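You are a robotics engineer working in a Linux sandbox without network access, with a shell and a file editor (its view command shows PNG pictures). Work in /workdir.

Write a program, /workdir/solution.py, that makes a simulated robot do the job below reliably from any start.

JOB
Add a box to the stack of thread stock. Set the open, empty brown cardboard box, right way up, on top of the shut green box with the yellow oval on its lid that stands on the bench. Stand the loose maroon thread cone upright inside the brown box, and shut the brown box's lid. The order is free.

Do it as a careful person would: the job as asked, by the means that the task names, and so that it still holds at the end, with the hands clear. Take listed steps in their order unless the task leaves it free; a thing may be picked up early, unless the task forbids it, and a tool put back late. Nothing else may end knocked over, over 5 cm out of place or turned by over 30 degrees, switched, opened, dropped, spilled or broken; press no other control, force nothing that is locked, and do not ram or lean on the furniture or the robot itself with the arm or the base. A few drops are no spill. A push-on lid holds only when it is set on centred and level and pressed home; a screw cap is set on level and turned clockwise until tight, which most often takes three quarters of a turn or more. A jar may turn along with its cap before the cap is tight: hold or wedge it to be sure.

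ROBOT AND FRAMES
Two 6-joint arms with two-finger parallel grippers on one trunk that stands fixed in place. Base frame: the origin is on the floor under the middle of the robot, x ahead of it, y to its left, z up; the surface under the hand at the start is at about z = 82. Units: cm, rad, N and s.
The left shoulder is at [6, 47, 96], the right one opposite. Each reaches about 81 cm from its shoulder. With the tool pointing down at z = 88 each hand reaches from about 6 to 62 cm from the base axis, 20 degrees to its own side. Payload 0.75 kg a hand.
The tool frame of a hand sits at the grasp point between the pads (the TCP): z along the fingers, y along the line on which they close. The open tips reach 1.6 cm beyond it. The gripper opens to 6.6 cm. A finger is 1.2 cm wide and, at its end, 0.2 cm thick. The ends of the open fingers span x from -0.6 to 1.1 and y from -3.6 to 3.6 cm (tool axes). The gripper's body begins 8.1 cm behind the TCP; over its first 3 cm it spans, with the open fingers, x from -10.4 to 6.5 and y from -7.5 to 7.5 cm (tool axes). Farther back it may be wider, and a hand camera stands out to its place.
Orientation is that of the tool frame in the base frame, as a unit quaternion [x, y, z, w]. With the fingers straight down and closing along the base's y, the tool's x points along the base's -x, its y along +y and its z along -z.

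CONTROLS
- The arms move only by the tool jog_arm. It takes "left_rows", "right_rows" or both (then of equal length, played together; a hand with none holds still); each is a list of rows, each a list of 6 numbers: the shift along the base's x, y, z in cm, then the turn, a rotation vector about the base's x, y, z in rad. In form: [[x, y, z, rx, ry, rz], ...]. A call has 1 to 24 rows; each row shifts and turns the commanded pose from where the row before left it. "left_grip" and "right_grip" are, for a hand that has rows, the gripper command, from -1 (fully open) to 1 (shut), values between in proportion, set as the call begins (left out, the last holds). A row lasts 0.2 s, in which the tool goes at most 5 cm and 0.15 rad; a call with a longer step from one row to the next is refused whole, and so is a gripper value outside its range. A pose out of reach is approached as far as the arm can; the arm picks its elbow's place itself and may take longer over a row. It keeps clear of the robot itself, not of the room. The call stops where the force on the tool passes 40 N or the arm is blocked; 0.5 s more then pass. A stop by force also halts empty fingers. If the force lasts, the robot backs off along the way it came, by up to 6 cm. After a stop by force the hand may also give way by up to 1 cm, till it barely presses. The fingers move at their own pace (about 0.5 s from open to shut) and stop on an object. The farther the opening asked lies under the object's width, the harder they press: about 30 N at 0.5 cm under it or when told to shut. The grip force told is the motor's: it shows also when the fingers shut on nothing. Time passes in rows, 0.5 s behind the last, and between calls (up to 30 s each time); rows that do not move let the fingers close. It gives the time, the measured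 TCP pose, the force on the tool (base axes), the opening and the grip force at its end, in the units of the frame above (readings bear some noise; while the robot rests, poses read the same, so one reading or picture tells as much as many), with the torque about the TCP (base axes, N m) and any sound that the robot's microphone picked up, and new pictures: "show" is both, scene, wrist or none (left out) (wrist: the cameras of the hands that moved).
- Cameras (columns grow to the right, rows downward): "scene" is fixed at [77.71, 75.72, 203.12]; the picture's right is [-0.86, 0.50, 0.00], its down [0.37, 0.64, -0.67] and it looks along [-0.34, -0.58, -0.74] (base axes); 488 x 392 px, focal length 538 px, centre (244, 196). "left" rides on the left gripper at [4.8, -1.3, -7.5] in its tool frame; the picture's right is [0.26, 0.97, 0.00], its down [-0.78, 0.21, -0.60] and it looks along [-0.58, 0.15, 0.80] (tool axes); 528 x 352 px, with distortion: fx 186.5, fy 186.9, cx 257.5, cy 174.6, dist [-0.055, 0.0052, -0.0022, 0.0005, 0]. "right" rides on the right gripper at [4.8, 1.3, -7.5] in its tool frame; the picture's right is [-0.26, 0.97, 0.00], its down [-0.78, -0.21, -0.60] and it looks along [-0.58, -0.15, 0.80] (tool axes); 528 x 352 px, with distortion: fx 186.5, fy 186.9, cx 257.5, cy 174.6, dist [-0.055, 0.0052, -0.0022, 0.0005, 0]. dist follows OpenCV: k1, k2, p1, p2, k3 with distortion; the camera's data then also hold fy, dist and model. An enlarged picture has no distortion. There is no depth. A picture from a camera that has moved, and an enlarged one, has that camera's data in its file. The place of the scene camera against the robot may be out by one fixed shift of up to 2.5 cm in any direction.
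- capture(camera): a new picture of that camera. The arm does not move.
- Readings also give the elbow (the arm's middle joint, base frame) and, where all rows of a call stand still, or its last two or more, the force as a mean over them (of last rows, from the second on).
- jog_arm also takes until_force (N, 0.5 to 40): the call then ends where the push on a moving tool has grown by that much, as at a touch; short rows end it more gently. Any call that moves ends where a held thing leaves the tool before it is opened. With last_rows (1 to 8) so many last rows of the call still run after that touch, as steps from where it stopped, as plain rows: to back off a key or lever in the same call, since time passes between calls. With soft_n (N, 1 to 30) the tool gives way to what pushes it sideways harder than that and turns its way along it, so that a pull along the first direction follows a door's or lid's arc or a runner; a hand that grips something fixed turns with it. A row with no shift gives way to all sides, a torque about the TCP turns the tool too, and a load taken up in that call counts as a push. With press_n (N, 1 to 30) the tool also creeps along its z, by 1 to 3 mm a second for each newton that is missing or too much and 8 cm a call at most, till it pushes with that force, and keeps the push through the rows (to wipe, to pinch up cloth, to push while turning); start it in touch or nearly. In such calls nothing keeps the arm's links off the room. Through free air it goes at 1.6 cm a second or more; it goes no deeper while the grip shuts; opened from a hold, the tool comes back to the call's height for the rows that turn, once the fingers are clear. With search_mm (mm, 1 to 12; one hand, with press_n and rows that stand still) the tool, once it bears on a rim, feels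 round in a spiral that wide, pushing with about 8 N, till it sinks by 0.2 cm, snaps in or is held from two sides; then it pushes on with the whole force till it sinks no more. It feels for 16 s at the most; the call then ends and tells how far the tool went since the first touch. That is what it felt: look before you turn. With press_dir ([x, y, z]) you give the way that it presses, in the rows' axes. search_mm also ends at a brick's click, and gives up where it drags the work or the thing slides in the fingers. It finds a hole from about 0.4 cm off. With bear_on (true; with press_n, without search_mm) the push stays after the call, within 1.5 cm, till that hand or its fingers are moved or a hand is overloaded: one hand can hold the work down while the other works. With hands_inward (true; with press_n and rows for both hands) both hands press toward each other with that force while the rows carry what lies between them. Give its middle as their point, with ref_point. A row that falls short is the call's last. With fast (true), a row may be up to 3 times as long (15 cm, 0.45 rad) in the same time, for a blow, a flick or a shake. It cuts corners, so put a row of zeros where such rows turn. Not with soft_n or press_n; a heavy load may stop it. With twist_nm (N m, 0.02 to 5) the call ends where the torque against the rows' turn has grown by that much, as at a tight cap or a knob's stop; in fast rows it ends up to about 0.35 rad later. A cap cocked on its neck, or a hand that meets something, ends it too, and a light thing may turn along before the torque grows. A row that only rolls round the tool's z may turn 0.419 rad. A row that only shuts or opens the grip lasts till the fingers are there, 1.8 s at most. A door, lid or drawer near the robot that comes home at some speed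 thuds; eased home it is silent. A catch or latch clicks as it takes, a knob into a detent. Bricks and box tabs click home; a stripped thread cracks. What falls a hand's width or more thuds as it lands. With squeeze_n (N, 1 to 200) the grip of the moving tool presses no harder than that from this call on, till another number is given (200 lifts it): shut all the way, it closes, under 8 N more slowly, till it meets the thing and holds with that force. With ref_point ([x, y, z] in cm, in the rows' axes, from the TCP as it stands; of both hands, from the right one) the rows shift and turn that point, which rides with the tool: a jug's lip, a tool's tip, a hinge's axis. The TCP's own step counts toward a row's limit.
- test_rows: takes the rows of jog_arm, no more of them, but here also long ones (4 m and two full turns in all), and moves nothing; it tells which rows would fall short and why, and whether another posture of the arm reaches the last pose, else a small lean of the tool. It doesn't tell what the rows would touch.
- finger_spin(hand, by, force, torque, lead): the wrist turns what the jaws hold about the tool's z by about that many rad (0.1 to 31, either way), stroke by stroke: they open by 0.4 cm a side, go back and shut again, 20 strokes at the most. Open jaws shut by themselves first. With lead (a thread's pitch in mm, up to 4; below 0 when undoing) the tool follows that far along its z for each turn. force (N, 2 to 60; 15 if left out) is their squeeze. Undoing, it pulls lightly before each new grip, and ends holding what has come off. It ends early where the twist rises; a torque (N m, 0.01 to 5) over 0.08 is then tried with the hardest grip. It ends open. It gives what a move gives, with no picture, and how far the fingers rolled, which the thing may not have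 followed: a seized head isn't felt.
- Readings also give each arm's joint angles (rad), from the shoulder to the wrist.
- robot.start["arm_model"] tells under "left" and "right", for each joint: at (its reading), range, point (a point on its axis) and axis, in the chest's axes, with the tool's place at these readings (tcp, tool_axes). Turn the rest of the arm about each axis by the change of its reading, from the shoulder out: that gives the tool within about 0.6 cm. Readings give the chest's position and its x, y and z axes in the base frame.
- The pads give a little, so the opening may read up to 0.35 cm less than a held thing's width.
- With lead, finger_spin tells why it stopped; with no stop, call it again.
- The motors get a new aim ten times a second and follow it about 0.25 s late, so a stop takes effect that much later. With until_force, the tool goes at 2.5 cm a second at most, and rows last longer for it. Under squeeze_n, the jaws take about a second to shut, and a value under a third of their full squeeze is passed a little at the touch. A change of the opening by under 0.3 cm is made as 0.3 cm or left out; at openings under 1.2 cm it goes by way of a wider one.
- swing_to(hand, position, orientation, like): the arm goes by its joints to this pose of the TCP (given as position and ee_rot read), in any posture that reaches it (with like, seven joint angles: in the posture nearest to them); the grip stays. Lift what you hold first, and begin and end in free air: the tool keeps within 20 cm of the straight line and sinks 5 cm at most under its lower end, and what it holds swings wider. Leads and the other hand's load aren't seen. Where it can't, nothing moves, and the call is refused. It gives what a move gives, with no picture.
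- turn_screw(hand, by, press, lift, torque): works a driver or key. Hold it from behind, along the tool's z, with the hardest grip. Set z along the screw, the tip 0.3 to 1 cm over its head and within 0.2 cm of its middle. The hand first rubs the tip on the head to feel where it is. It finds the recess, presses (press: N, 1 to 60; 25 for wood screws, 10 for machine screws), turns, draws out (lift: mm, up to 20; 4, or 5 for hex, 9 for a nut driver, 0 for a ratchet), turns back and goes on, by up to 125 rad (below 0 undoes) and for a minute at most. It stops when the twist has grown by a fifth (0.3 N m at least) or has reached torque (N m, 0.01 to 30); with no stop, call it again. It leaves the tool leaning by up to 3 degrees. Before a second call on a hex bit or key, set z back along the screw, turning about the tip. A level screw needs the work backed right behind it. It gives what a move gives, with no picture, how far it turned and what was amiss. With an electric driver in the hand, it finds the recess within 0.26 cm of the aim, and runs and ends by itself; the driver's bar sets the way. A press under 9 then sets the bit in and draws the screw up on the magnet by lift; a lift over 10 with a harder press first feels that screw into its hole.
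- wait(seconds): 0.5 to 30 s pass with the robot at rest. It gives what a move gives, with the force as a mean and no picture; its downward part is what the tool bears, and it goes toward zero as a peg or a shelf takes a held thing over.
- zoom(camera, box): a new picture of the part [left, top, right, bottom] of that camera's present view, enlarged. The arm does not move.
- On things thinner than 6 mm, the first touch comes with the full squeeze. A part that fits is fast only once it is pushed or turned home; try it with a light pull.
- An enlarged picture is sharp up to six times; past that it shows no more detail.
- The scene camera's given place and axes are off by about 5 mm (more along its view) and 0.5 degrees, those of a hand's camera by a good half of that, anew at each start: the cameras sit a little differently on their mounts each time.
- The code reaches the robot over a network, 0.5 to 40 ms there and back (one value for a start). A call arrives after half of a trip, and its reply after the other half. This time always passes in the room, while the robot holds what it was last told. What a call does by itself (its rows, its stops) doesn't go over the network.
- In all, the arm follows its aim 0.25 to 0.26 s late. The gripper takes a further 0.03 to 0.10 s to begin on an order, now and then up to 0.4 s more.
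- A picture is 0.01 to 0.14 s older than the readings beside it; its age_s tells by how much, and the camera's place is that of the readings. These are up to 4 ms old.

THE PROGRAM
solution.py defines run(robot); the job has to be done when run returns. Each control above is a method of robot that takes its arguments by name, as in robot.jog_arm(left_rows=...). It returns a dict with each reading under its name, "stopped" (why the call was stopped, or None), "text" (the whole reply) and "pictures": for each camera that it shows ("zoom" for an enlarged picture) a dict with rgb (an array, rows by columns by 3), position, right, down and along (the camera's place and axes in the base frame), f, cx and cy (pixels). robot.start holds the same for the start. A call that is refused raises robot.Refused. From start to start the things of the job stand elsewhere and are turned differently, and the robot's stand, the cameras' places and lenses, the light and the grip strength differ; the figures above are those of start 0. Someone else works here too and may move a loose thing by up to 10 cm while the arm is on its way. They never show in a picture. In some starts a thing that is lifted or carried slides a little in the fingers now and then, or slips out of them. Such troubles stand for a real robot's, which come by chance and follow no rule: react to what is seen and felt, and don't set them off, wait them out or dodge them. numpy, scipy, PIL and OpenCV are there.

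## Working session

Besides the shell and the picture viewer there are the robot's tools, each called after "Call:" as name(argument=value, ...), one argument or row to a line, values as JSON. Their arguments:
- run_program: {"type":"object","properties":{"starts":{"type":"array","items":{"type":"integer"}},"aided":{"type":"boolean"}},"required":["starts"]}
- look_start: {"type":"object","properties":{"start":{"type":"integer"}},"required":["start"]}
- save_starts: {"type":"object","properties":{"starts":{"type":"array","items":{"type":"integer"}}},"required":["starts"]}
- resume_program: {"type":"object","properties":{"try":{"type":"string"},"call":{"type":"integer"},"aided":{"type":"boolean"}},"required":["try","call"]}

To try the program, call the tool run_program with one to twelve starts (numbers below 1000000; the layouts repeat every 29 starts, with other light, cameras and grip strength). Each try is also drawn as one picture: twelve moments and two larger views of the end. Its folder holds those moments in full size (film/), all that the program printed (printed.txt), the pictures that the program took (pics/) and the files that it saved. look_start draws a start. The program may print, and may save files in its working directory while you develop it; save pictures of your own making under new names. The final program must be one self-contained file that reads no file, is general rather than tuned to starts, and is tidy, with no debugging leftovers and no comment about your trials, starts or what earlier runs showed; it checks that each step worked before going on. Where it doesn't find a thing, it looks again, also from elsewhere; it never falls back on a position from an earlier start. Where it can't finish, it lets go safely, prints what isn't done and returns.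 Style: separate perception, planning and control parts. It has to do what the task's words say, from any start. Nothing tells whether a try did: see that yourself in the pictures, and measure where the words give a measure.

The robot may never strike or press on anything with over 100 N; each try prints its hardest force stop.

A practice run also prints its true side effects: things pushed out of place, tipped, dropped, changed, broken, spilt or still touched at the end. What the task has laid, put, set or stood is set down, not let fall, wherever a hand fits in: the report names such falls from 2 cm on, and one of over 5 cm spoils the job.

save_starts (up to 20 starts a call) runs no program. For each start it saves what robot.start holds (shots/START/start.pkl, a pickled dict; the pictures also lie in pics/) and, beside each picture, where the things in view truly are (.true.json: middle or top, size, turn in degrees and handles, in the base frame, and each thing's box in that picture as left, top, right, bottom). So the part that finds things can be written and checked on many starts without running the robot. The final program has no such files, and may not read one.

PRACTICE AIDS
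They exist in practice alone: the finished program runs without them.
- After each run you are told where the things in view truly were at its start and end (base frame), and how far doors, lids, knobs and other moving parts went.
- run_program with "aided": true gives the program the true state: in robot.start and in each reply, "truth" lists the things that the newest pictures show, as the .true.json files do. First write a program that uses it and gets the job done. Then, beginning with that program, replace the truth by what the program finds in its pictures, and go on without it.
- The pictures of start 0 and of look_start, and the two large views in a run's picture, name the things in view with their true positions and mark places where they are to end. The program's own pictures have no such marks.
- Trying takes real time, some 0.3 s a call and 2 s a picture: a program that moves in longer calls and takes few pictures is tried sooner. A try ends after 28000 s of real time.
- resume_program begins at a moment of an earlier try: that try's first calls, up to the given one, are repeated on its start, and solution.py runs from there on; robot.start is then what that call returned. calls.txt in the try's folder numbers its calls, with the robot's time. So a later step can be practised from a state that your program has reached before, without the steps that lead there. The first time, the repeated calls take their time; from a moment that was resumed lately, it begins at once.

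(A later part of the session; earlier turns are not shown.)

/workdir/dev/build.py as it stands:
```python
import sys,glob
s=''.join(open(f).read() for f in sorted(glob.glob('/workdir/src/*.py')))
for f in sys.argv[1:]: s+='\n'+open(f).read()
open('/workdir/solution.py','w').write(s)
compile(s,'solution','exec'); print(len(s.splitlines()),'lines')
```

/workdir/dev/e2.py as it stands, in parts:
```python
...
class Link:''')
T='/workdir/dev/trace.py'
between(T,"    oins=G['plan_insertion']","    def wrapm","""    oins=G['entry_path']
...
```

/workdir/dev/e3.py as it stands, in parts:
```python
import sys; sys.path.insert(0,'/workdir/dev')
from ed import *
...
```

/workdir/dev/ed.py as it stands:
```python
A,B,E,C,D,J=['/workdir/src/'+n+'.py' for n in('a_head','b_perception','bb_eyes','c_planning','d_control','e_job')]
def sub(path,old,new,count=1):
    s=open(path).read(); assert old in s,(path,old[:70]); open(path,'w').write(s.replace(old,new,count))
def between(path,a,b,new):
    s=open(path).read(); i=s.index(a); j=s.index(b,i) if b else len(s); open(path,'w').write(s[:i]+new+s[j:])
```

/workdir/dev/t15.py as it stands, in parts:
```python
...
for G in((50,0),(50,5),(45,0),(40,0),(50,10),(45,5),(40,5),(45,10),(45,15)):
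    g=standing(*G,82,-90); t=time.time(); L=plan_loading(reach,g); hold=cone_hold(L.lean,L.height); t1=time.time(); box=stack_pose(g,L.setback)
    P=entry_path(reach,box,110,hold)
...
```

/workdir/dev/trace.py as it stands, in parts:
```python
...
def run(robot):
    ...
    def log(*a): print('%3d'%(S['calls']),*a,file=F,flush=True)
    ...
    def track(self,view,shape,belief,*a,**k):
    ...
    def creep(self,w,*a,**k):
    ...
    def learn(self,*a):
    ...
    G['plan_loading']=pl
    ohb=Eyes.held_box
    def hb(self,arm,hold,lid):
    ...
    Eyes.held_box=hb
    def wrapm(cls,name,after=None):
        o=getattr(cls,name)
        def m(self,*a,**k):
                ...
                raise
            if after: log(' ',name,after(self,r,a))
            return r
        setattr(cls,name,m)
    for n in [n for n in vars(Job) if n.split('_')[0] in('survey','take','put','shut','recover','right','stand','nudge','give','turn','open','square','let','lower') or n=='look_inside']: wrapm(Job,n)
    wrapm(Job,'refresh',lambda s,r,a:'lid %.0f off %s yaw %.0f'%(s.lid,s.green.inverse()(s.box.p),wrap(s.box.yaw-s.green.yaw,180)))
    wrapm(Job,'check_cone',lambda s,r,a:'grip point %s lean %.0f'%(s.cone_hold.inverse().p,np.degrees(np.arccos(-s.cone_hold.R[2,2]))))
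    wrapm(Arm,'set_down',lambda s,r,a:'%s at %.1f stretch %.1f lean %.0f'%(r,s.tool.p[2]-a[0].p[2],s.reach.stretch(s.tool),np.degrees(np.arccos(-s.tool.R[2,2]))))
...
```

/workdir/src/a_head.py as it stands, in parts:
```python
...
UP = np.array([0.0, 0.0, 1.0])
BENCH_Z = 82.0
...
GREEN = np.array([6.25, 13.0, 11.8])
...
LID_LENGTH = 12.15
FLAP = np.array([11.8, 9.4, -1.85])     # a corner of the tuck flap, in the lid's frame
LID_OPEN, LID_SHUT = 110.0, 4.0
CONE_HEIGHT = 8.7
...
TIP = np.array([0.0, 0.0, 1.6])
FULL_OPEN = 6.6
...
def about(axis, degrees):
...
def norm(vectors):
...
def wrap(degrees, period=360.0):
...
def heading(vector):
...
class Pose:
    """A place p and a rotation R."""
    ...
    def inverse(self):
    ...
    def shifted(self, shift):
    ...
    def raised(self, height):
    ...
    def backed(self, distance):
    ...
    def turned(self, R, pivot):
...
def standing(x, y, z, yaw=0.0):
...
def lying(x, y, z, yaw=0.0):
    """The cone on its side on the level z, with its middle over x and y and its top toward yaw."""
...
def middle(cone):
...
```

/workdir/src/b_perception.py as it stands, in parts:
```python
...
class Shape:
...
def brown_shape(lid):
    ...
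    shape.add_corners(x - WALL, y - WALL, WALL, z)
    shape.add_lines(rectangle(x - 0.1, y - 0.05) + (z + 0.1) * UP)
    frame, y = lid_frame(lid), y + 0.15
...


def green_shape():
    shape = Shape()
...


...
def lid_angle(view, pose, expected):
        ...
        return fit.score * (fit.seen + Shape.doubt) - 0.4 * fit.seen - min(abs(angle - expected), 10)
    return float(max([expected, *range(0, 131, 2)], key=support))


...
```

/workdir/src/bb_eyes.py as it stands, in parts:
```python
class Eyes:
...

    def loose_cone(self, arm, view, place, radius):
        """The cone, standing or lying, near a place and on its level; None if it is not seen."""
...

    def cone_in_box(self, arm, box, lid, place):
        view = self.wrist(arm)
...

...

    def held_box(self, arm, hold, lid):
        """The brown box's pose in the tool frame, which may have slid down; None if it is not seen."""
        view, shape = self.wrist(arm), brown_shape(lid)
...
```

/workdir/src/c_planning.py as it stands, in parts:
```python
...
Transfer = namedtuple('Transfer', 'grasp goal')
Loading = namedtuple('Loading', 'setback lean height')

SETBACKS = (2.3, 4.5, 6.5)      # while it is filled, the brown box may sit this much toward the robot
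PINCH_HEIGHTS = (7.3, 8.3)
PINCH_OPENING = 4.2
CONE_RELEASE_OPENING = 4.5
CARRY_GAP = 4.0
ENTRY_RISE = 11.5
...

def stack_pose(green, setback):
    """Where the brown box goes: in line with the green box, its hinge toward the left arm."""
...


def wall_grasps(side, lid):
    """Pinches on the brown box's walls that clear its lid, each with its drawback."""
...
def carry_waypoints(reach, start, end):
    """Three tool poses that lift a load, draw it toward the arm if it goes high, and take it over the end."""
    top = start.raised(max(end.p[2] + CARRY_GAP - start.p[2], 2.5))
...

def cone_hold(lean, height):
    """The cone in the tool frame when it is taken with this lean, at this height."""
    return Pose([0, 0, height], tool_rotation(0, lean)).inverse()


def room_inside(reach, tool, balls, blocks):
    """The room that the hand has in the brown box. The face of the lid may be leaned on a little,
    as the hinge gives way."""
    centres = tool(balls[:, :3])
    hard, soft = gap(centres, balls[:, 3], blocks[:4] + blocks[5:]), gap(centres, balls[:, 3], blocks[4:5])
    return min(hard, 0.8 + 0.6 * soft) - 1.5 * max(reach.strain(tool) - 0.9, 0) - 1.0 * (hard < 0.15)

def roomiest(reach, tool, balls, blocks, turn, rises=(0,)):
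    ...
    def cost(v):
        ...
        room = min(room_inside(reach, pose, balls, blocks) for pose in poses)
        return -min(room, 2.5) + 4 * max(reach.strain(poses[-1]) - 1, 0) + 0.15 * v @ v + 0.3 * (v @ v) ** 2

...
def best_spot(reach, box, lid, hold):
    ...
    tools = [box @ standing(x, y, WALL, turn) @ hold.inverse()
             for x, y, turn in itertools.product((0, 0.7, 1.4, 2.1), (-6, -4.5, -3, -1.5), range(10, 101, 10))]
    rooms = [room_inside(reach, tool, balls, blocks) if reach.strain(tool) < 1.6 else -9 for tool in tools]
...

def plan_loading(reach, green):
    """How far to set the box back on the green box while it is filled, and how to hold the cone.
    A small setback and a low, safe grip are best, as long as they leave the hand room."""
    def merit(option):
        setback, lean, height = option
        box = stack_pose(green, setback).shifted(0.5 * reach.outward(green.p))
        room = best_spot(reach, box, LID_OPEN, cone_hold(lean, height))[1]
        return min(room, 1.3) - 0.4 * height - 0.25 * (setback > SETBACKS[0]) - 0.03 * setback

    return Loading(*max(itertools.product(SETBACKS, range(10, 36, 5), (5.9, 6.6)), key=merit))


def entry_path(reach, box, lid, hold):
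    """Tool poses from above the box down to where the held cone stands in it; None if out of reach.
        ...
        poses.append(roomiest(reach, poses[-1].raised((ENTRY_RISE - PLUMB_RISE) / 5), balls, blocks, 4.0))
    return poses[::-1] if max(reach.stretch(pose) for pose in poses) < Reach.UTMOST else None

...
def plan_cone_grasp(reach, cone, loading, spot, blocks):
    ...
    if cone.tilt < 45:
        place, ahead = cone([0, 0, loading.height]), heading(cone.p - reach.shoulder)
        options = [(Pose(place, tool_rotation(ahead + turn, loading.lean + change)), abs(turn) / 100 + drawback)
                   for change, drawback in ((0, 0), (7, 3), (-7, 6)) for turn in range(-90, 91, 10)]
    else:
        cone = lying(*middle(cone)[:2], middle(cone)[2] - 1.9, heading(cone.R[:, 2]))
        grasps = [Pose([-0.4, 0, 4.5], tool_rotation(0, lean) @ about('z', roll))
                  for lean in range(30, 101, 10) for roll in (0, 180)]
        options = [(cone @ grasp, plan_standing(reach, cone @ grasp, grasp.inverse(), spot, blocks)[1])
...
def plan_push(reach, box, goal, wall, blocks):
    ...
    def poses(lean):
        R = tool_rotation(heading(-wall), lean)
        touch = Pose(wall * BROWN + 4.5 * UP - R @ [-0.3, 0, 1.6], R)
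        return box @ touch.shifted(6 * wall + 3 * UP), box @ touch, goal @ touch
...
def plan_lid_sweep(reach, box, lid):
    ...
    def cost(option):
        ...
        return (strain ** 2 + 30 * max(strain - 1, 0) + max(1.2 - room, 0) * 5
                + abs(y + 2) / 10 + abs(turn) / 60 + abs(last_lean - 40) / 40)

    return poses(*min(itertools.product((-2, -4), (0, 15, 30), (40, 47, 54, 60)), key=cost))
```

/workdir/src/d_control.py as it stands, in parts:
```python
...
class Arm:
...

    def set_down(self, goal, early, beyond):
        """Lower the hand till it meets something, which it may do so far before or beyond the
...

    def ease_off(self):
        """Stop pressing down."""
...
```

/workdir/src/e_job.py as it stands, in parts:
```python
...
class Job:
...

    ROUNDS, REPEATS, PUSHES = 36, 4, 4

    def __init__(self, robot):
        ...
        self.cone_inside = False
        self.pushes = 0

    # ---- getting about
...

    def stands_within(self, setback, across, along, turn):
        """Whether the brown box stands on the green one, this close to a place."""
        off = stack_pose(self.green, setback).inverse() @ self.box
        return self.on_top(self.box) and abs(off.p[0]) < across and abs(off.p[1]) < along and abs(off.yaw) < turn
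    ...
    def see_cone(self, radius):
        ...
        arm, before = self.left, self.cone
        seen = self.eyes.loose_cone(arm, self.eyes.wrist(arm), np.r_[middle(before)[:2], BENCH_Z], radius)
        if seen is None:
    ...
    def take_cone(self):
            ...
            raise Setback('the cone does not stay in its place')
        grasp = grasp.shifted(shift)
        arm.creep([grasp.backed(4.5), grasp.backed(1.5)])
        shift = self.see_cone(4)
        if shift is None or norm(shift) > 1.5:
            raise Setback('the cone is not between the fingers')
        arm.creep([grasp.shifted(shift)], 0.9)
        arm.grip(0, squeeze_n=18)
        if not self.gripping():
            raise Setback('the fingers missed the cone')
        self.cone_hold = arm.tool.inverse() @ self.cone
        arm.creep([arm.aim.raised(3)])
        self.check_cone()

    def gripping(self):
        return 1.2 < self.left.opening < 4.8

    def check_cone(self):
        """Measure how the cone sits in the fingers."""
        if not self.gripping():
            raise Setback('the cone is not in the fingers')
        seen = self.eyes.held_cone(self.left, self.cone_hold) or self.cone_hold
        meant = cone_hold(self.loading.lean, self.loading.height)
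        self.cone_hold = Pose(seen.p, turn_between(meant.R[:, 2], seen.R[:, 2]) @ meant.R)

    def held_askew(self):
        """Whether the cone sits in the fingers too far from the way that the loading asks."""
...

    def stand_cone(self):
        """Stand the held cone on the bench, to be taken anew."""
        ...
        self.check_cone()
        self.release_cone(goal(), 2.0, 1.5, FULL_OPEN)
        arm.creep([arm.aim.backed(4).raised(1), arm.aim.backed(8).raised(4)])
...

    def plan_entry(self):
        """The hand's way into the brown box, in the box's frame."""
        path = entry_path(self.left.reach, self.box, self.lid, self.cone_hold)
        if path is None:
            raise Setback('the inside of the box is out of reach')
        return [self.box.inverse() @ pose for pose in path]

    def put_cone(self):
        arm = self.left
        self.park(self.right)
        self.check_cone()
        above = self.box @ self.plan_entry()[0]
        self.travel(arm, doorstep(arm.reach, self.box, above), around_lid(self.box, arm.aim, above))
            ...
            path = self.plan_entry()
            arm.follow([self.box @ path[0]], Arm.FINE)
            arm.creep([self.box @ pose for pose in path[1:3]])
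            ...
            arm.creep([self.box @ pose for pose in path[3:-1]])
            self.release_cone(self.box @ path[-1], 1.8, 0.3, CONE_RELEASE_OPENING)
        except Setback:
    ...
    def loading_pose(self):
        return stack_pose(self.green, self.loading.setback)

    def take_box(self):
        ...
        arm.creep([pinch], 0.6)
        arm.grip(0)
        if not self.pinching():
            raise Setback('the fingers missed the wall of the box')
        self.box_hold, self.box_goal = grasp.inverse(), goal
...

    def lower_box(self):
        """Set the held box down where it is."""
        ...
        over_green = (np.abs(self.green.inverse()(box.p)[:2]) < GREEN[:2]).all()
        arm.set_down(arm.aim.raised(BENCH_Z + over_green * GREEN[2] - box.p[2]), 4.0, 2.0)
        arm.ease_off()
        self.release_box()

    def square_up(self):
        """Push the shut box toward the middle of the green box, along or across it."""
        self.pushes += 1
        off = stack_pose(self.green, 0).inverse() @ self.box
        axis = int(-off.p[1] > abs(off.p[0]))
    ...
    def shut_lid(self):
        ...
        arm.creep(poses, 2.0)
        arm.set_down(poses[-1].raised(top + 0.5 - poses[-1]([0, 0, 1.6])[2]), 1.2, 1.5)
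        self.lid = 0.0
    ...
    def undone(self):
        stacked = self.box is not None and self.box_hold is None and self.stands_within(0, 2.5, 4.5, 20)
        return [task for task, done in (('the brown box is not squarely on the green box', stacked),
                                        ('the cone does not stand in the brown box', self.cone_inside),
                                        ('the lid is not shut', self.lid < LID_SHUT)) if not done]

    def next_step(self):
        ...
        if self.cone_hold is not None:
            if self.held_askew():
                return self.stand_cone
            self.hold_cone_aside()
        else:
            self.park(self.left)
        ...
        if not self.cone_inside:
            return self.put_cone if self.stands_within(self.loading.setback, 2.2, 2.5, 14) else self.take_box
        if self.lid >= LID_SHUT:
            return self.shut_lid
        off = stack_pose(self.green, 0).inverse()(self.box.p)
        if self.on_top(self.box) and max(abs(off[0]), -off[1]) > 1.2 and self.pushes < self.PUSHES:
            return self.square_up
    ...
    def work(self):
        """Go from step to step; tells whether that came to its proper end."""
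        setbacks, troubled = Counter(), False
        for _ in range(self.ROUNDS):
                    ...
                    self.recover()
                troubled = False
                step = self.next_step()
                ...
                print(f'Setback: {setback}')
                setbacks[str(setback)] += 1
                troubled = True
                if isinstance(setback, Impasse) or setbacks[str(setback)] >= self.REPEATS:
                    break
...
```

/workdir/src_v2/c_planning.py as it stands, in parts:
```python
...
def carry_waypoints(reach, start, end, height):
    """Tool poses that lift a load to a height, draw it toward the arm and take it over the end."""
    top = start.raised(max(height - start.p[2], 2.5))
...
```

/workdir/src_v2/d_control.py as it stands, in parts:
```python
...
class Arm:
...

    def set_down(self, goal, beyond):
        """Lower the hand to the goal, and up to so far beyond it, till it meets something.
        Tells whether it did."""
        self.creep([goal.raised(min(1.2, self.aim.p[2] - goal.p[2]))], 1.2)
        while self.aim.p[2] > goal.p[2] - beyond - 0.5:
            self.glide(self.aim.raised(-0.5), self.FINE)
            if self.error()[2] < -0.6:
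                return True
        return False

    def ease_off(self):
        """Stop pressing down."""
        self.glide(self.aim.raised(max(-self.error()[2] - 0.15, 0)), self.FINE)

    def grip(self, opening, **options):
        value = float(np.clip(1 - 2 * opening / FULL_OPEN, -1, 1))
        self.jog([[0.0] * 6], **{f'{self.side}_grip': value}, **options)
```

```bash
cd /workdir; cat > dev/e4.py <<'EOF'
import sys; sys.path.insert(0,'/workdir/dev')
from ed import *
sub(A,'LID_OPEN, LID_SHUT = 110.0, 4.0','LID_OPEN, LID_AJAR = 110.0, 8.0     # ajar, the flap rests on the rim')
# ---- perception
between(B,'''    shape.add_lines(rectangle(x - 0.1, y - 0.05)''','''def green_shape''','''    frame, half = lid_frame(lid), y + 0.15
    corners = frame([[0, -half, 0.15], [LID_LENGTH, -half, 0.15], [LID_LENGTH, half, 0.15], [0, half, 0.15]])
    shape.add_panel(corners[0], corners[1] - corners[0], corners[3] - corners[0])
    if lid < LID_AJAR:
        shape.add_lines(corners[[0, 1, 2, 3, 0]])
        return shape
    shape.add_lines(rectangle(x - 0.1, y - 0.05) + (z + 0.1) * UP)
    clear_of_rim = 0.6 / (LID_LENGTH * np.sin(np.radians(min(lid, 90))))
    ends = corners[[0, 3]] + clear_of_rim * (corners[[1, 2]] - corners[[0, 3]])
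    shape.add_lines([ends[0], corners[1], corners[2], ends[1]])
    flap = frame(FLAP * [[1, -1, 0], [1, -1, 1], [1, 1, 1], [1, 1, 0]])
    shape.add_panel(flap[0], flap[1] - flap[0], flap[3] - flap[0])
    if lid > 14:
        shape.add_lines(flap)
    return shape


''')
sub(B,'max([expected, *range(0, 131, 2)], key=support)','max([expected, 0, *np.arange(LID_AJAR, 131, 2)], key=support)')
between(E,'    def loose_cone','    def cone_in_box','''    def loose_cone(self, arm, view, place, radius, near=0.0):
        """The cone, standing or lying, round a place and on its level; None if it is not seen.
        So near to the place, less evidence will do."""
        fit = locate_cone(view, self.expect(arm, Pose(place), 2), radius)
        if fit.score < self.SURE:
            fallen = locate_cone(view, self.expect(arm, lying(*place), 2), radius + 4, range(0, 360, 15))
            fit = fallen if fallen.score > fit.score + 0.04 else fit
        needed = self.KEPT if norm((middle(fit.pose) - place)[:2]) < near else self.FOUND - 0.02
        return fit.pose if fit.score > needed else None

''')
between(E,'\n    def held_box',None,'')
# ---- planning
sub(C,"'Loading', 'setback lean height'","'Loading', 'place lean height'")
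between(C,'SETBACKS =','PINCH_HEIGHTS','''# Places on the green box, ever nearer to the left arm, where the brown box may stand to be filled.
LOADING_PLACES = ((0.0, -2.3), (0.0, -4.5), (0.0, -6.5), (-1.3, -7.5))
''')
between(C,'def stack_pose','def wall_grasps','''def stack_pose(green, place=(0.0, 0.0)):
    """Where the brown box goes: in line with the green box, its hinge toward the left arm."""
    yaw = 270 + wrap(green.yaw - 270, 180)
    return standing(*green.p[:2], green.p[2] + GREEN[2], yaw) @ Pose([*place, 0])


''')
between(C,'def cone_hold','def room_inside','''def cone_hold(lean, height):
    """The cone in the tool frame when the fingertips, with this lean, meet its axis at this height.
    As the cone tapers, only the tips touch it."""
    R = tool_rotation(0, lean)
    return Pose(height * UP - R @ TIP, R).inverse()


''')
sub(C,'- 1.5 * max(reach.strain(tool) - 0.9, 0) - 1.0 * (hard < 0.15)','- 1.5 * max(reach.strain(tool) - 0.9, 0) + 2 * min(hard - 0.3, 0)')
sub(C,'4 * max(reach.strain(poses[-1]) - 1, 0)','10 * max(reach.strain(poses[-1]) - 1, 0)')
sub(C,'itertools.product((0, 0.7, 1.4, 2.1), (-6, -4.5, -3, -1.5), range(10, 101, 10))','itertools.product((0.5, 1.2, 1.9, 2.6), (-3, -1.5, 0), range(10, 71, 10))')
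between(C,'def plan_loading','def entry_path','''def plan_loading(reach, green):
    """Where the box is to stand on the green box while it is filled, and how to hold the cone.
    A place near the middle and a low, safe grip are best, as long as they leave the hand room."""
    def merit(loading):
        box = stack_pose(green, loading.place).shifted(1.2 * reach.outward(green.p))
        room = best_spot(reach, box, LID_OPEN, cone_hold(loading.lean, loading.height))[1]
        return min(room, 1.3) - 0.5 * loading.height - 0.05 * norm(loading.place) + 0.15 * loading.place[0]

    return max(map(Loading._make, itertools.product(LOADING_PLACES, range(10, 36, 5), (4.3, 5.0))), key=merit)


''')
sub(C,'''    return poses[::-1] if max(reach.stretch(pose) for pose in poses) < Reach.UTMOST else None''','''    fits = all(reach.stretch(pose) < Reach.UTMOST and room_inside(reach, pose, balls, blocks) > -1 for pose in poses)
    return poses[::-1] if fits else None''')
sub(C,'''        place, ahead = cone([0, 0, loading.height]), heading(cone.p - reach.shoulder)
        options = [(Pose(place, tool_rotation(ahead + turn, loading.lean + change)), abs(turn) / 100 + drawback)
                   for change, drawback in ((0, 0), (7, 3), (-7, 6)) for turn in range(-90, 91, 10)]''','''        foot, ahead = cone([0, 0, loading.height]) - loading.height * UP, heading(cone.p - reach.shoulder)
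        options = [(standing(*foot, ahead + turn) @ cone_hold(loading.lean + change, loading.height).inverse(),
                    abs(turn) / 100 + drawback)
                   for change, drawback in ((0, 0), (7, 3), (-7, 6)) for turn in range(-90, 91, 10)]''')
sub(C,'''        grasps = [Pose([-0.4, 0, 4.5], tool_rotation(0, lean) @ about('z', roll))
''','''        grasps = [cone_hold(lean, 3.8).inverse().shifted([0.3, 0, 0]) @ Pose([0, 0, 0], about('z', roll))
''')
sub(C,'itertools.product((-2, -4), (0, 15, 30)','itertools.product((-1, -3), (0, 15, 30)')
sub(C,'abs(y + 2) / 10','abs(y) / 10')
# ---- control
between(D,'    def set_down','    def ease_off','''    def set_down(self, goal, beyond):
        """Lower the hand step by step to the goal, and up to so far beyond it, till it stalls on
        something. Tells whether it did. At first the friction of the joints stalls it too."""
        step, stalled, allowed = 0.5, 0.0, 2.5
        try:
            while self.tool.p[2] > goal.p[2] - beyond and stalled < allowed:
                height = self.tool.p[2]
                pose = blend(self.aim, goal, step / max(self.aim.p[2] - goal.p[2] - 1, step))
                self.glide(Pose([*pose.p[:2], self.aim.p[2] - step], pose.R), self.FINE)
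                sunk = height - self.tool.p[2]
                stalled += step - sunk
                if sunk > step / 2:
                    stalled, allowed, lag = 0.0, 0.75, self.error()[2]
                    self.aim = self.aim.raised(-lag)
                    self.bias[2] += lag
                    self.learn(0.8)
        except Bump:
            return True
        return stalled >= allowed

''')
# ---- job
sub(J,'ROUNDS, REPEATS, PUSHES = 36, 4, 4','ROUNDS, REPEATS = 40, 4')
sub(J,'''        self.pushes = 0
''','''        self.tries = Counter()
''')
sub(J,'''    def stands_within(self, setback, across, along, turn):''','''    def stands_within(self, place, across, along, turn):''')
sub(J,'''stack_pose(self.green, setback).inverse() @ self.box''','''stack_pose(self.green, place).inverse() @ self.box''')
sub(J,'''np.r_[middle(before)[:2], BENCH_Z], radius)''','''np.r_[middle(before)[:2], BENCH_Z], radius, 3)''')
between(J,'''        grasp = grasp.shifted(shift)
        arm.creep([grasp.backed(4.5)''','''    def gripping''','''        grasp = grasp.shifted(shift)
        arm.creep([grasp.backed(4.5), grasp.backed(1.5)])
        self.grip_cone(grasp)
        arm.creep([arm.aim.raised(3)])
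        self.check_cone()

    def grip_cone(self, grasp):
        """Bring the narrow fingertips right onto the cone's axis, and shut them."""
        arm = self.left
        for _ in range(5):
            shift = self.see_cone(4)
            if shift is None or norm(shift) > 1.5:
                raise Setback('the cone is not between the fingers')
            grasp = grasp.shifted(shift)
            miss = grasp(TIP) - arm.tool(TIP)
            if (np.abs(miss @ grasp.R) < [0.2, 0.5, 0.4]).all():
                break
            arm.creep([grasp], 0.9)
        arm.grip(0, squeeze_n=18)
        if not self.gripping():
            raise Setback('the fingers missed the cone')
        self.cone_hold = arm.tool.inverse() @ self.cone

''')
between(J,'    def held_askew','    def stand_cone','''    def needs_regrip(self):
        """Whether the cone sits in the fingers unfit for the box, or has slid so that it may slip out."""
        meant = cone_hold(self.loading.lean, self.loading.height)
        off, _, height = self.cone_hold.inverse()(TIP)
        unsafe = abs(off) > 0.55 or height > max(self.loading.height + 0.6, 5.4)
        return self.cone_hold.R[:, 2] @ meant.R[:, 2] < 0.96 or (unsafe and self.tries['stand_cone'] < 4)

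    def release_cone(self, goal, beyond, opening):
        arm = self.left
        arm.set_down(goal, beyond)
        arm.ease_off()
        arm.grip(opening)
        self.cone, self.cone_hold = arm.tool @ self.cone_hold, None

''')
sub(J,'self.release_cone(goal(), 2.0, 1.5, FULL_OPEN)','self.release_cone(goal(), 2.0, FULL_OPEN)')
sub(J,'self.release_cone(self.box @ path[-1], 1.8, 0.3, CONE_RELEASE_OPENING)','self.release_cone(self.box @ path[-1], 1.0, CONE_RELEASE_OPENING)')
between(J,'''        self.park(self.right)
        self.check_cone()
        above =''','''            arm.follow([self.box @ path[0]], Arm.FINE)''','''        above = self.box @ self.plan_entry(0.8)[0]
        door = doorstep(arm.reach, self.box, above)
        self.travel(arm, door, around_lid(self.box, arm.aim, above))
        if not self.see_box(arm, 1.2, 11, 24):
            arm.follow([arm.reach.leaned_out(door.turned(about('z', 25), door.p).raised(2))], Arm.CARRY)
            if not self.see_box(arm, 1.2, 11, 24):
                raise Setback('the box is not in front of the cone')
        path = self.plan_entry(0.8)
        try:
            arm.follow([self.box @ path[0]], Arm.CARRY)
            self.check_cone()
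            self.see_box(arm, 0.6)
            path = self.plan_entry()
''')
sub(J,'''    def plan_entry(self):
        """The hand's way into the brown box, in the box's frame."""
        path = entry_path(self.left.reach, self.box, self.lid, self.cone_hold)
        if path is None:
            raise Setback('the inside of the box is out of reach')
        return [self.box.inverse() @ pose for pose in path]
''','''    def plan_entry(self, doubt=0.0):
        """The hand's way into the brown box, in the box's frame. The box may be so much nearer than it seems."""
        reach = self.left.reach
        for nearer in (0.0, doubt, 2 * doubt):
            box = self.box.shifted(-nearer * reach.outward(self.box.p))
            path = entry_path(reach, box, self.lid, self.cone_hold)
            if path is not None:
                return [box.inverse() @ pose for pose in path]
        raise Setback('the inside of the box is out of reach')
''')
sub(J,'stack_pose(self.green, self.loading.setback)','stack_pose(self.green, self.loading.place)')
between(J,'''        arm.grip(0)
        if not self.pinching():
            raise Setback('the fingers missed the wall''','''    def lower_box''','''        self.pinch_box(goal)

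    def pinch_box(self, goal):
        arm = self.right
        arm.grip(0)
        if not self.pinching():
            raise Setback('the fingers missed the wall of the box')
        self.box_hold, self.box_goal = arm.tool.inverse() @ self.box, goal

    def pinching(self):
        return 0.08 < self.right.opening < 1.0

    def see_stack(self):
        """Measure in the scene camera the brown box, held over the green box or standing on it."""
        arm, held = self.right, self.box_hold is not None
        if held:
            self.box = arm.tool @ self.box_hold
        belief = Belief(self.box, 1.0, 1, 0.6, 4, arm.tool.p) if held else self.eyes.expect(None, self.box, 1.5)
        view = self.eyes.scene(self.box([0, 0, 3]), 25)
        fit = self.eyes.track(view, brown_shape(self.lid), belief)
        if fit is not None:
            self.box = fit.pose if held else self.grounded(fit.pose)
        if held:
            self.box_hold = arm.tool.inverse() @ self.box
        self.look_at_green(view)
        self.box_goal = self.loading_pose()

    def put_box(self):
        arm, on_top = self.right, self.on_top(self.box_goal)

        def end():
            return self.box_goal @ self.box_hold.inverse()

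        arm.follow(carry_waypoints(arm.reach, arm.aim, end()), Arm.CARRY, 0.5)
        if on_top:
            self.see_stack()
            arm.follow([end().raised(CARRY_GAP)], Arm.FINE)
        for tries_left in (2, 1, 0):
            self.release_box(end(), 2.5)
            if on_top:
                self.see_stack()
            if not (on_top and tries_left) or self.stands_within(self.loading.place, 0.7, 1.0, 4):
                break
            self.pinch_box(self.box_goal)
            arm.creep([arm.aim.raised(2.0)])
            arm.follow([end().raised(2.0)], Arm.FINE)
        arm.creep([arm.aim.raised(6)])
        self.park(arm)

    def release_box(self, goal, beyond):
        arm = self.right
        if not self.pinching():
            raise Setback('the box is not in the fingers')
        arm.set_down(goal, beyond)
        arm.ease_off()
        box = self.grounded(arm.tool @ self.box_hold)
        arm.grip(PINCH_OPENING)
        self.box, self.box_hold = box, None

''')
sub(J,'''        arm.set_down(arm.aim.raised(BENCH_Z + over_green * GREEN[2] - box.p[2]), 4.0, 2.0)
        arm.ease_off()
        self.release_box()
''','''        self.release_box(arm.aim.raised(BENCH_Z + over_green * GREEN[2] - box.p[2]), 2.5)
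''')
sub(J,'''        self.pushes += 1
        off = stack_pose(self.green, 0)''','''        off = stack_pose(self.green)''')
sub(J,'''poses[-1]([0, 0, 1.6])[2]), 1.2, 1.5)''','''poses[-1](TIP)[2]), 2.0)''')
sub(J,'self.stands_within(0, 2.5, 4.5, 20)','self.stands_within((0, 0), 2.5, 4.5, 20)')
sub(J,'self.lid < LID_SHUT','self.lid < LID_AJAR')
sub(J,'''            if self.held_askew():
                return self.stand_cone
            self.hold_cone_aside()
''','''            if not self.needs_regrip():
                self.hold_cone_aside()
                self.check_cone()
            if self.needs_regrip():
                return self.stand_cone
''')
sub(J,'self.stands_within(self.loading.setback, 2.2, 2.5, 14)','self.stands_within(self.loading.place, 1.8, 2.2, 12)')
sub(J,'''        if self.lid >= LID_SHUT:
            return self.shut_lid
        off = stack_pose(self.green, 0).inverse()(self.box.p)
        if self.on_top(self.box) and max(abs(off[0]), -off[1]) > 1.2 and self.pushes < self.PUSHES:''','''        if self.lid >= LID_AJAR and self.tries['shut_lid'] < 3:
            return self.shut_lid
        off = stack_pose(self.green).inverse()(self.box.p)
        if self.on_top(self.box) and max(abs(off[0]), -off[1]) > 1.2 and self.tries['square_up'] < 4:''')
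sub(J,'''                step()
''','''                self.tries[step.__name__] += 1
                step()
''')
sub(J,'''        setbacks, troubled = Counter(), False''','''        troubled = False''')
sub(J,'''                setbacks[str(setback)] += 1''','''                self.tries[str(setback)] += 1''')
sub(J,'setbacks[str(setback)] >=','self.tries[str(setback)] >=')
sub(C,'''    """Three tool poses that lift''','''    """Tool poses that lift''')
sub(C,'CARRY_GAP = 4.0','CARRY_GAP = 4.5')
sub(C,'- R @ [-0.3, 0, 1.6], R)','- R @ TIP, R)')
T='/workdir/dev/trace.py'
between(T,"    ohb=Eyes.held_box","    def wrapm","")
sub(T,"        setattr(cls,name,m)","        m.__name__=name; setattr(cls,name,m)")
sub(T,"'grip point %s lean %.0f'%(s.cone_hold.inverse().p,","'tip %s W%.2f lean %.0f'%(s.cone_hold.inverse()(TIP),s.left.opening,")
sub(T,"log(' ',name,after(self,r,a))","log(' ',name,after(self,r,a))")
EOF
python dev/e4.py && python dev/build.py dev/trace.py && cd dev && sed -i 's/L.setback/L.place/' t15.py && python t15.py
```

```text
1966 lines
(50, 0) ((-1.3, -7.5), 25, 4.3) turn 40 [ 2.49 -0.14] t 0.8 0.8 hard [2.6 1.4 0.7 0.7 1.3 0.7 0.5] lid [ 3.7  2.7  2.1  1.5  0.9  0.9 -0.2] tilt [12.  4.  1.] s 57.0
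(50, 5) ((-1.3, -7.5), 15, 4.3) turn 29 [ 1.92 -1.5 ] t 1.0 0.8 hard [2.6 2.3 2.1 1.9 2.  1.3 1.2] lid [4.  3.7 3.1 2.8 2.2 2.2 1.2] tilt [10.  3.  1.] s 57.0
(45, 0) ((-1.3, -7.5), 15, 4.3) turn 30 [ 2.   -0.35] t 1.0 0.8 hard [2.2 1.8 1.6 1.4 1.8 1.2 0.9] lid [3.6 3.  2.5 2.3 1.9 1.9 0.9] tilt [13.  5.  2.] s 57.0
(40, 0) ((-1.3, -7.5), 10, 4.3) turn 20 [ 1.62 -1.59] t 1.1 0.8 hard [2.4 2.  1.9 2.2 2.1 1.6 1.6] lid [3.8 3.4 3.  2.6 2.2 2.2 1.2] tilt [11.  3.  1.] s 57.0
(50, 10) ((0.0, -4.5), 10, 4.3) turn 20 [ 1.63 -1.76] t 1.1 0.8 hard [2.6 2.3 2.  2.2 2.1 1.6 1.6] lid [4.  3.7 3.1 2.5 2.1 2.1 1. ] tilt [12.  4.  1.] s 57.0
(45, 5) ((0.0, -6.5), 10, 4.3) turn 20 [ 1.61 -1.6 ] t 1.1 0.8 hard [2.6 2.2 2.  2.2 2.2 1.6 1.6] lid [4.  3.6 3.1 2.6 2.3 2.2 1.2] tilt [11.  3.  1.] s 57.0
(40, 5) ((0.0, -2.3), 10, 4.3) turn 20 [ 1.62 -1.51] t 1.0 0.8 hard [2.6 2.3 2.1 2.3 2.2 1.6 1.6] lid [4.  3.7 3.3 2.8 2.3 2.3 1.3] tilt [10.  3.  1.] s 57.0
(45, 10) ((0.0, -2.3), 10, 4.3) turn 20 [ 1.62 -1.51] t 1.1 0.8 hard [2.8 2.6 2.3 2.4 2.3 1.6 1.6] lid [4.2 4.  3.6 3.  2.4 2.3 1.3] tilt [8. 3. 1.] s 57.0
(45, 15) ((0.0, -2.3), 10, 4.3) turn 20 [ 1.62 -1.51] t 1.0 0.7 hard [3.6 2.9 2.5 2.5 2.3 1.6 1.6] lid [4.7 4.3 3.9 3.2 2.5 2.3 1.3] tilt [3. 4. 1.] s 57.0
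```

```bash
cd /workdir; ls; wc -l src/*.py; cat src/a_head.py; cat src/d_control.py
```

```text
dev
pics
runs
shots
solution.py
src
src_v1
src_v2
start0
tab.py
  135 src/a_head.py
  404 src/b_perception.py
  103 src/bb_eyes.py
  478 src/c_planning.py
  157 src/d_control.py
  564 src/e_job.py
 1841 total
"""Stack the open brown box on the green box, stand the maroon cone in it and shut its lid.

Parts: geometry, perception, planning, control, and the job that ties them together.
Lengths are in cm, angles in degrees unless a name says otherwise.
"""
import itertools
from collections import Counter, namedtuple

import cv2
import numpy as np
from scipy.ndimage import maximum_filter
from scipy.optimize import minimize
from scipy.spatial.transform import Rotation

# ======================================================================================
# Geometry
# ======================================================================================

UP = np.array([0.0, 0.0, 1.0])
BENCH_Z = 82.0

# The frame of a thing lies in the middle of its underside. The brown box has its x toward
# the front, away from the hinge; both boxes are long in y.
BROWN = np.array([6.0, 10.0, 9.7])      # half width, half length, height
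GREEN = np.array([6.25, 13.0, 11.8])
WALL = 0.3
HINGE = np.array([-6.0, 0.0, 9.8])
LID_LENGTH = 12.15
FLAP = np.array([11.8, 9.4, -1.85])     # a corner of the tuck flap, in the lid's frame
LID_OPEN, LID_AJAR = 110.0, 8.0     # ajar, the flap rests on the rim
CONE_HEIGHT = 8.7
CONE_PROFILE = np.array([[0.0, 2.15], [0.6, 2.25], [6.9, 1.7], [7.3, 0.9], [8.7, 0.85]])  # z, radius

# Cuts through a finger, in the tool frame: z, least and greatest x, outer y beyond the pad.
FINGER = np.array([[1.6, -0.3, 0.8, 0.2], [0.0, -0.7, 1.3, 0.8], [-1.3, -1.1, 1.7, 1.3],
                   [-2.6, -1.5, 2.2, 1.9], [-4.0, -2.0, 3.2, 2.4], [-5.3, -2.3, 3.4, 2.7],
                   [-6.6, -2.3, 2.8, 2.8], [-8.0, -1.7, 2.5, 2.8]])
FINGERTIP = np.array([[[1.21, 0.97, -0.4], [0.65, 0.53, 1.6]], [[0.65, 0, 1.6], [-0.14, 0, 1.6]],
                      [[-0.14, 0, 1.6], [-0.59, 0, -0.9]]])     # the edges that its camera sees
TIP = np.array([0.0, 0.0, 1.6])
FULL_OPEN = 6.6
CAMERA = np.array([4.8, 0.0, -7.5])     # a hand's camera in the tool frame


def about(axis, degrees):
    return Rotation.from_euler(axis, degrees, degrees=True).as_matrix()


def from_rotvec(vector):
    return Rotation.from_rotvec(vector).as_matrix()


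def to_rotvec(matrix):
    return Rotation.from_matrix(matrix).as_rotvec()


def norm(vectors):
    return np.linalg.norm(vectors, axis=-1)


def unit(vectors):
    return vectors / np.maximum(norm(vectors), 1e-9)[..., None]


def wrap(degrees, period=360.0):
    return (degrees + period / 2) % period - period / 2


def heading(vector):
    return float(np.degrees(np.arctan2(vector[1], vector[0])))


def turn_between(a, b):
    """The smallest rotation that takes direction a to direction b."""
    axis = np.cross(a, b)
    return from_rotvec(unit(axis) * np.arctan2(norm(axis), a @ b))


class Pose:
    """A place p and a rotation R."""

    def __init__(self, p, R=np.eye(3)):
        self.p, self.R = np.array(p, float), R

    def __call__(self, points):
        return np.asarray(points, float) @ self.R.T + self.p

    def __matmul__(self, other):
        return Pose(self(other.p), self.R @ other.R)

    def inverse(self):
        return Pose(-self.R.T @ self.p, self.R.T)

    def shifted(self, shift):
        return Pose(self.p + shift, self.R)

    def raised(self, height):
        return self.shifted(height * UP)

    def backed(self, distance):
        return self.shifted(-distance * self.R[:, 2])

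    def turned(self, R, pivot):
        return Pose(pivot + R @ (self.p - pivot), R @ self.R)

    def levelled(self, z=None):
        return standing(self.p[0], self.p[1], self.p[2] if z is None else z, self.yaw)

    @property
    def yaw(self):
        return heading(turn_between(self.R[:, 2], UP) @ self.R[:, 0])

    @property
    def tilt(self):
        return float(np.degrees(np.arccos(np.clip(self.R[2, 2], -1, 1))))


def standing(x, y, z, yaw=0.0):
    return Pose([x, y, z], about('z', yaw))


def lying(x, y, z, yaw=0.0):
    """The cone on its side on the level z, with its middle over x and y and its top toward yaw."""
    R = about('z', yaw) @ about('y', 95)
    return Pose([x, y, z + 1.9] - CONE_HEIGHT / 2 * R[:, 2], R)


def middle(cone):
    return cone([0, 0, CONE_HEIGHT / 2])


def lid_frame(angle):
    """The lid in the brown box's frame, with x from the hinge to the free edge."""
    return Pose(HINGE, about('y', -angle))


# ======================================================================================
# Control
# ======================================================================================

class Setback(Exception):
    """A step did not go as planned; the job looks at things again and carries on."""


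class Bump(Setback):
    """The hand met something."""


class Impasse(Setback):
    """Something has happened that the job has no way to mend."""


class Link:
    """The robot, and its newest readings."""

    def __init__(self, robot):
        self.robot, self.readings = robot, robot.start

    def jog(self, **arguments):
        self.readings = self.robot.jog_arm(**arguments)
        return self.readings['stopped']


class Arm:
    """Moves one hand along poses, and makes up for the sag and friction of its joints."""

    FREE, CARRY, FINE = (4.0, 0.13), (2.4, 0.08), (1.2, 0.05)   # cm and rad in the longest row

    def __init__(self, link, side):
        self.link, self.side = link, side
        self.reach = Reach(side, link.readings)
        self.skew = np.eye(3)       # from the orientation as read to the one the cameras show
        self.sighted = None         # where the skew was measured last
        self.resync()

    def read(self, name):
        return self.link.readings[f'{self.side}_{name}']

    @property
    def tool(self):
        return Pose(self.read('position'), self.skew @ Rotation.from_quat(self.read('ee_rot')).as_matrix())

    @property
    def opening(self):
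        return self.read('width')

    @property
    def skew_doubt(self):
        """By how many degrees the skew may have changed since it was measured."""
        if self.sighted is None:
            return 3.5
        move = self.sighted.inverse() @ self.tool
        return min(1 + 0.06 * norm(move.p) + 2 * norm(to_rotvec(move.R)), 3.0)

    def resync(self):
        self.aim = self.tool
        self.command = Pose(self.aim.p, self.skew.T @ self.aim.R)
        self.bias = np.zeros(6)

    def correct_skew(self, R):
        """Take note that the hand is truly turned by R from where it was thought to be."""
        self.skew = from_rotvec(to_rotvec(R @ self.skew))
        self.aim = Pose(self.aim.p, R @ self.aim.R)
        self.sighted = self.tool

    def jog(self, rows, **options):
        stopped = self.link.jog(**{f'{self.side}_rows': rows}, **options)
        if stopped:
            self.resync()
            raise (Setback if 'held thing' in stopped else Bump)(f'the {self.side} arm stopped: {stopped}')

    def play(self, poses):
        rows = []
        for pose in poses:
            command = Pose(pose.p + self.bias[:3], from_rotvec(self.bias[3:]) @ self.skew.T @ pose.R)
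            count = steps_between(self.command, command, 4.8, 0.145)
            row = np.r_[command.p - self.command.p, to_rotvec(command.R @ self.command.R.T)] / count
            rows += [row.tolist()] * count
            self.command, self.aim = command, pose
        for first in range(0, len(rows), 24):
            self.jog(rows[first:first + 24])

    def error(self):
        tool = self.tool
        return np.r_[self.aim.p - tool.p, to_rotvec(self.aim.R @ tool.R.T)]

    def learn(self, gain=1.0):
        limit = [5, 5, 5, 0.25, 0.25, 0.25]
        self.bias = np.clip(self.bias + gain * self.error(), np.negative(limit), limit)

    def glide(self, goal, pace):
        """Ease along the straight line to the goal, as far as it is within reach."""
        start = self.aim
        count = steps_between(start, goal, pace[0] / 1.5, pace[1] / 1.5)
        pieces = int(np.ceil(count / 22))
        shares = np.linspace(0, 1, int(np.ceil(count / pieces)) + 1)[1:]
        for piece in range(pieces):
            self.play([self.reach.drawn_in(blend(start, goal, (piece + share) / pieces), Reach.UTMOST)
                       for share in shares ** 2 * (3 - 2 * shares)])

    def settle(self, tolerance=0.25):
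        for _ in range(3):
            error = self.error()
            if norm(error[:3]) < tolerance and norm(error[3:]) < tolerance / 12:
                break
            self.learn()
            self.play([self.aim])

    def follow(self, waypoints, pace, tolerance=0.25):
        for waypoint in waypoints[:-1]:
            self.glide(waypoint, pace)
            self.settle(1.2)
        self.glide(waypoints[-1], pace)
        self.settle(tolerance)

    def creep(self, waypoints, stride=1.6):
        """Go in short strides, each of which makes up for the error of the one before."""
        for goal in waypoints:
            start = self.aim
            count = steps_between(start, goal, stride, 0.08)
            for share in np.arange(1, count + 1) / count:
                self.glide(blend(start, goal, share), self.FINE)
                self.learn(0.8)

    def set_down(self, goal, beyond):
        """Lower the hand step by step to the goal, and up to so far beyond it, till it stalls on
        something. Tells whether it did. At first the friction of the joints stalls it too."""
        step, stalled, allowed = 0.5, 0.0, 2.5
        try:
            while self.tool.p[2] > goal.p[2] - beyond and stalled < allowed:
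                height = self.tool.p[2]
                pose = blend(self.aim, goal, step / max(self.aim.p[2] - goal.p[2] - 1, step))
                self.glide(Pose([*pose.p[:2], self.aim.p[2] - step], pose.R), self.FINE)
                sunk = height - self.tool.p[2]
                stalled += step - sunk
                if sunk > step / 2:
                    stalled, allowed, lag = 0.0, 0.75, self.error()[2]
                    self.aim = self.aim.raised(-lag)
                    self.bias[2] += lag
                    self.learn(0.8)
        except Bump:
            return True
        return stalled >= allowed

    def ease_off(self):
        """Stop pressing down."""
        self.glide(self.aim.raised(max(-self.error()[2] - 0.15, 0)), self.FINE)

    def grip(self, opening, **options):
        value = float(np.clip(1 - 2 * opening / FULL_OPEN, -1, 1))
        self.jog([[0.0] * 6], **{f'{self.side}_grip': value}, **options)
```

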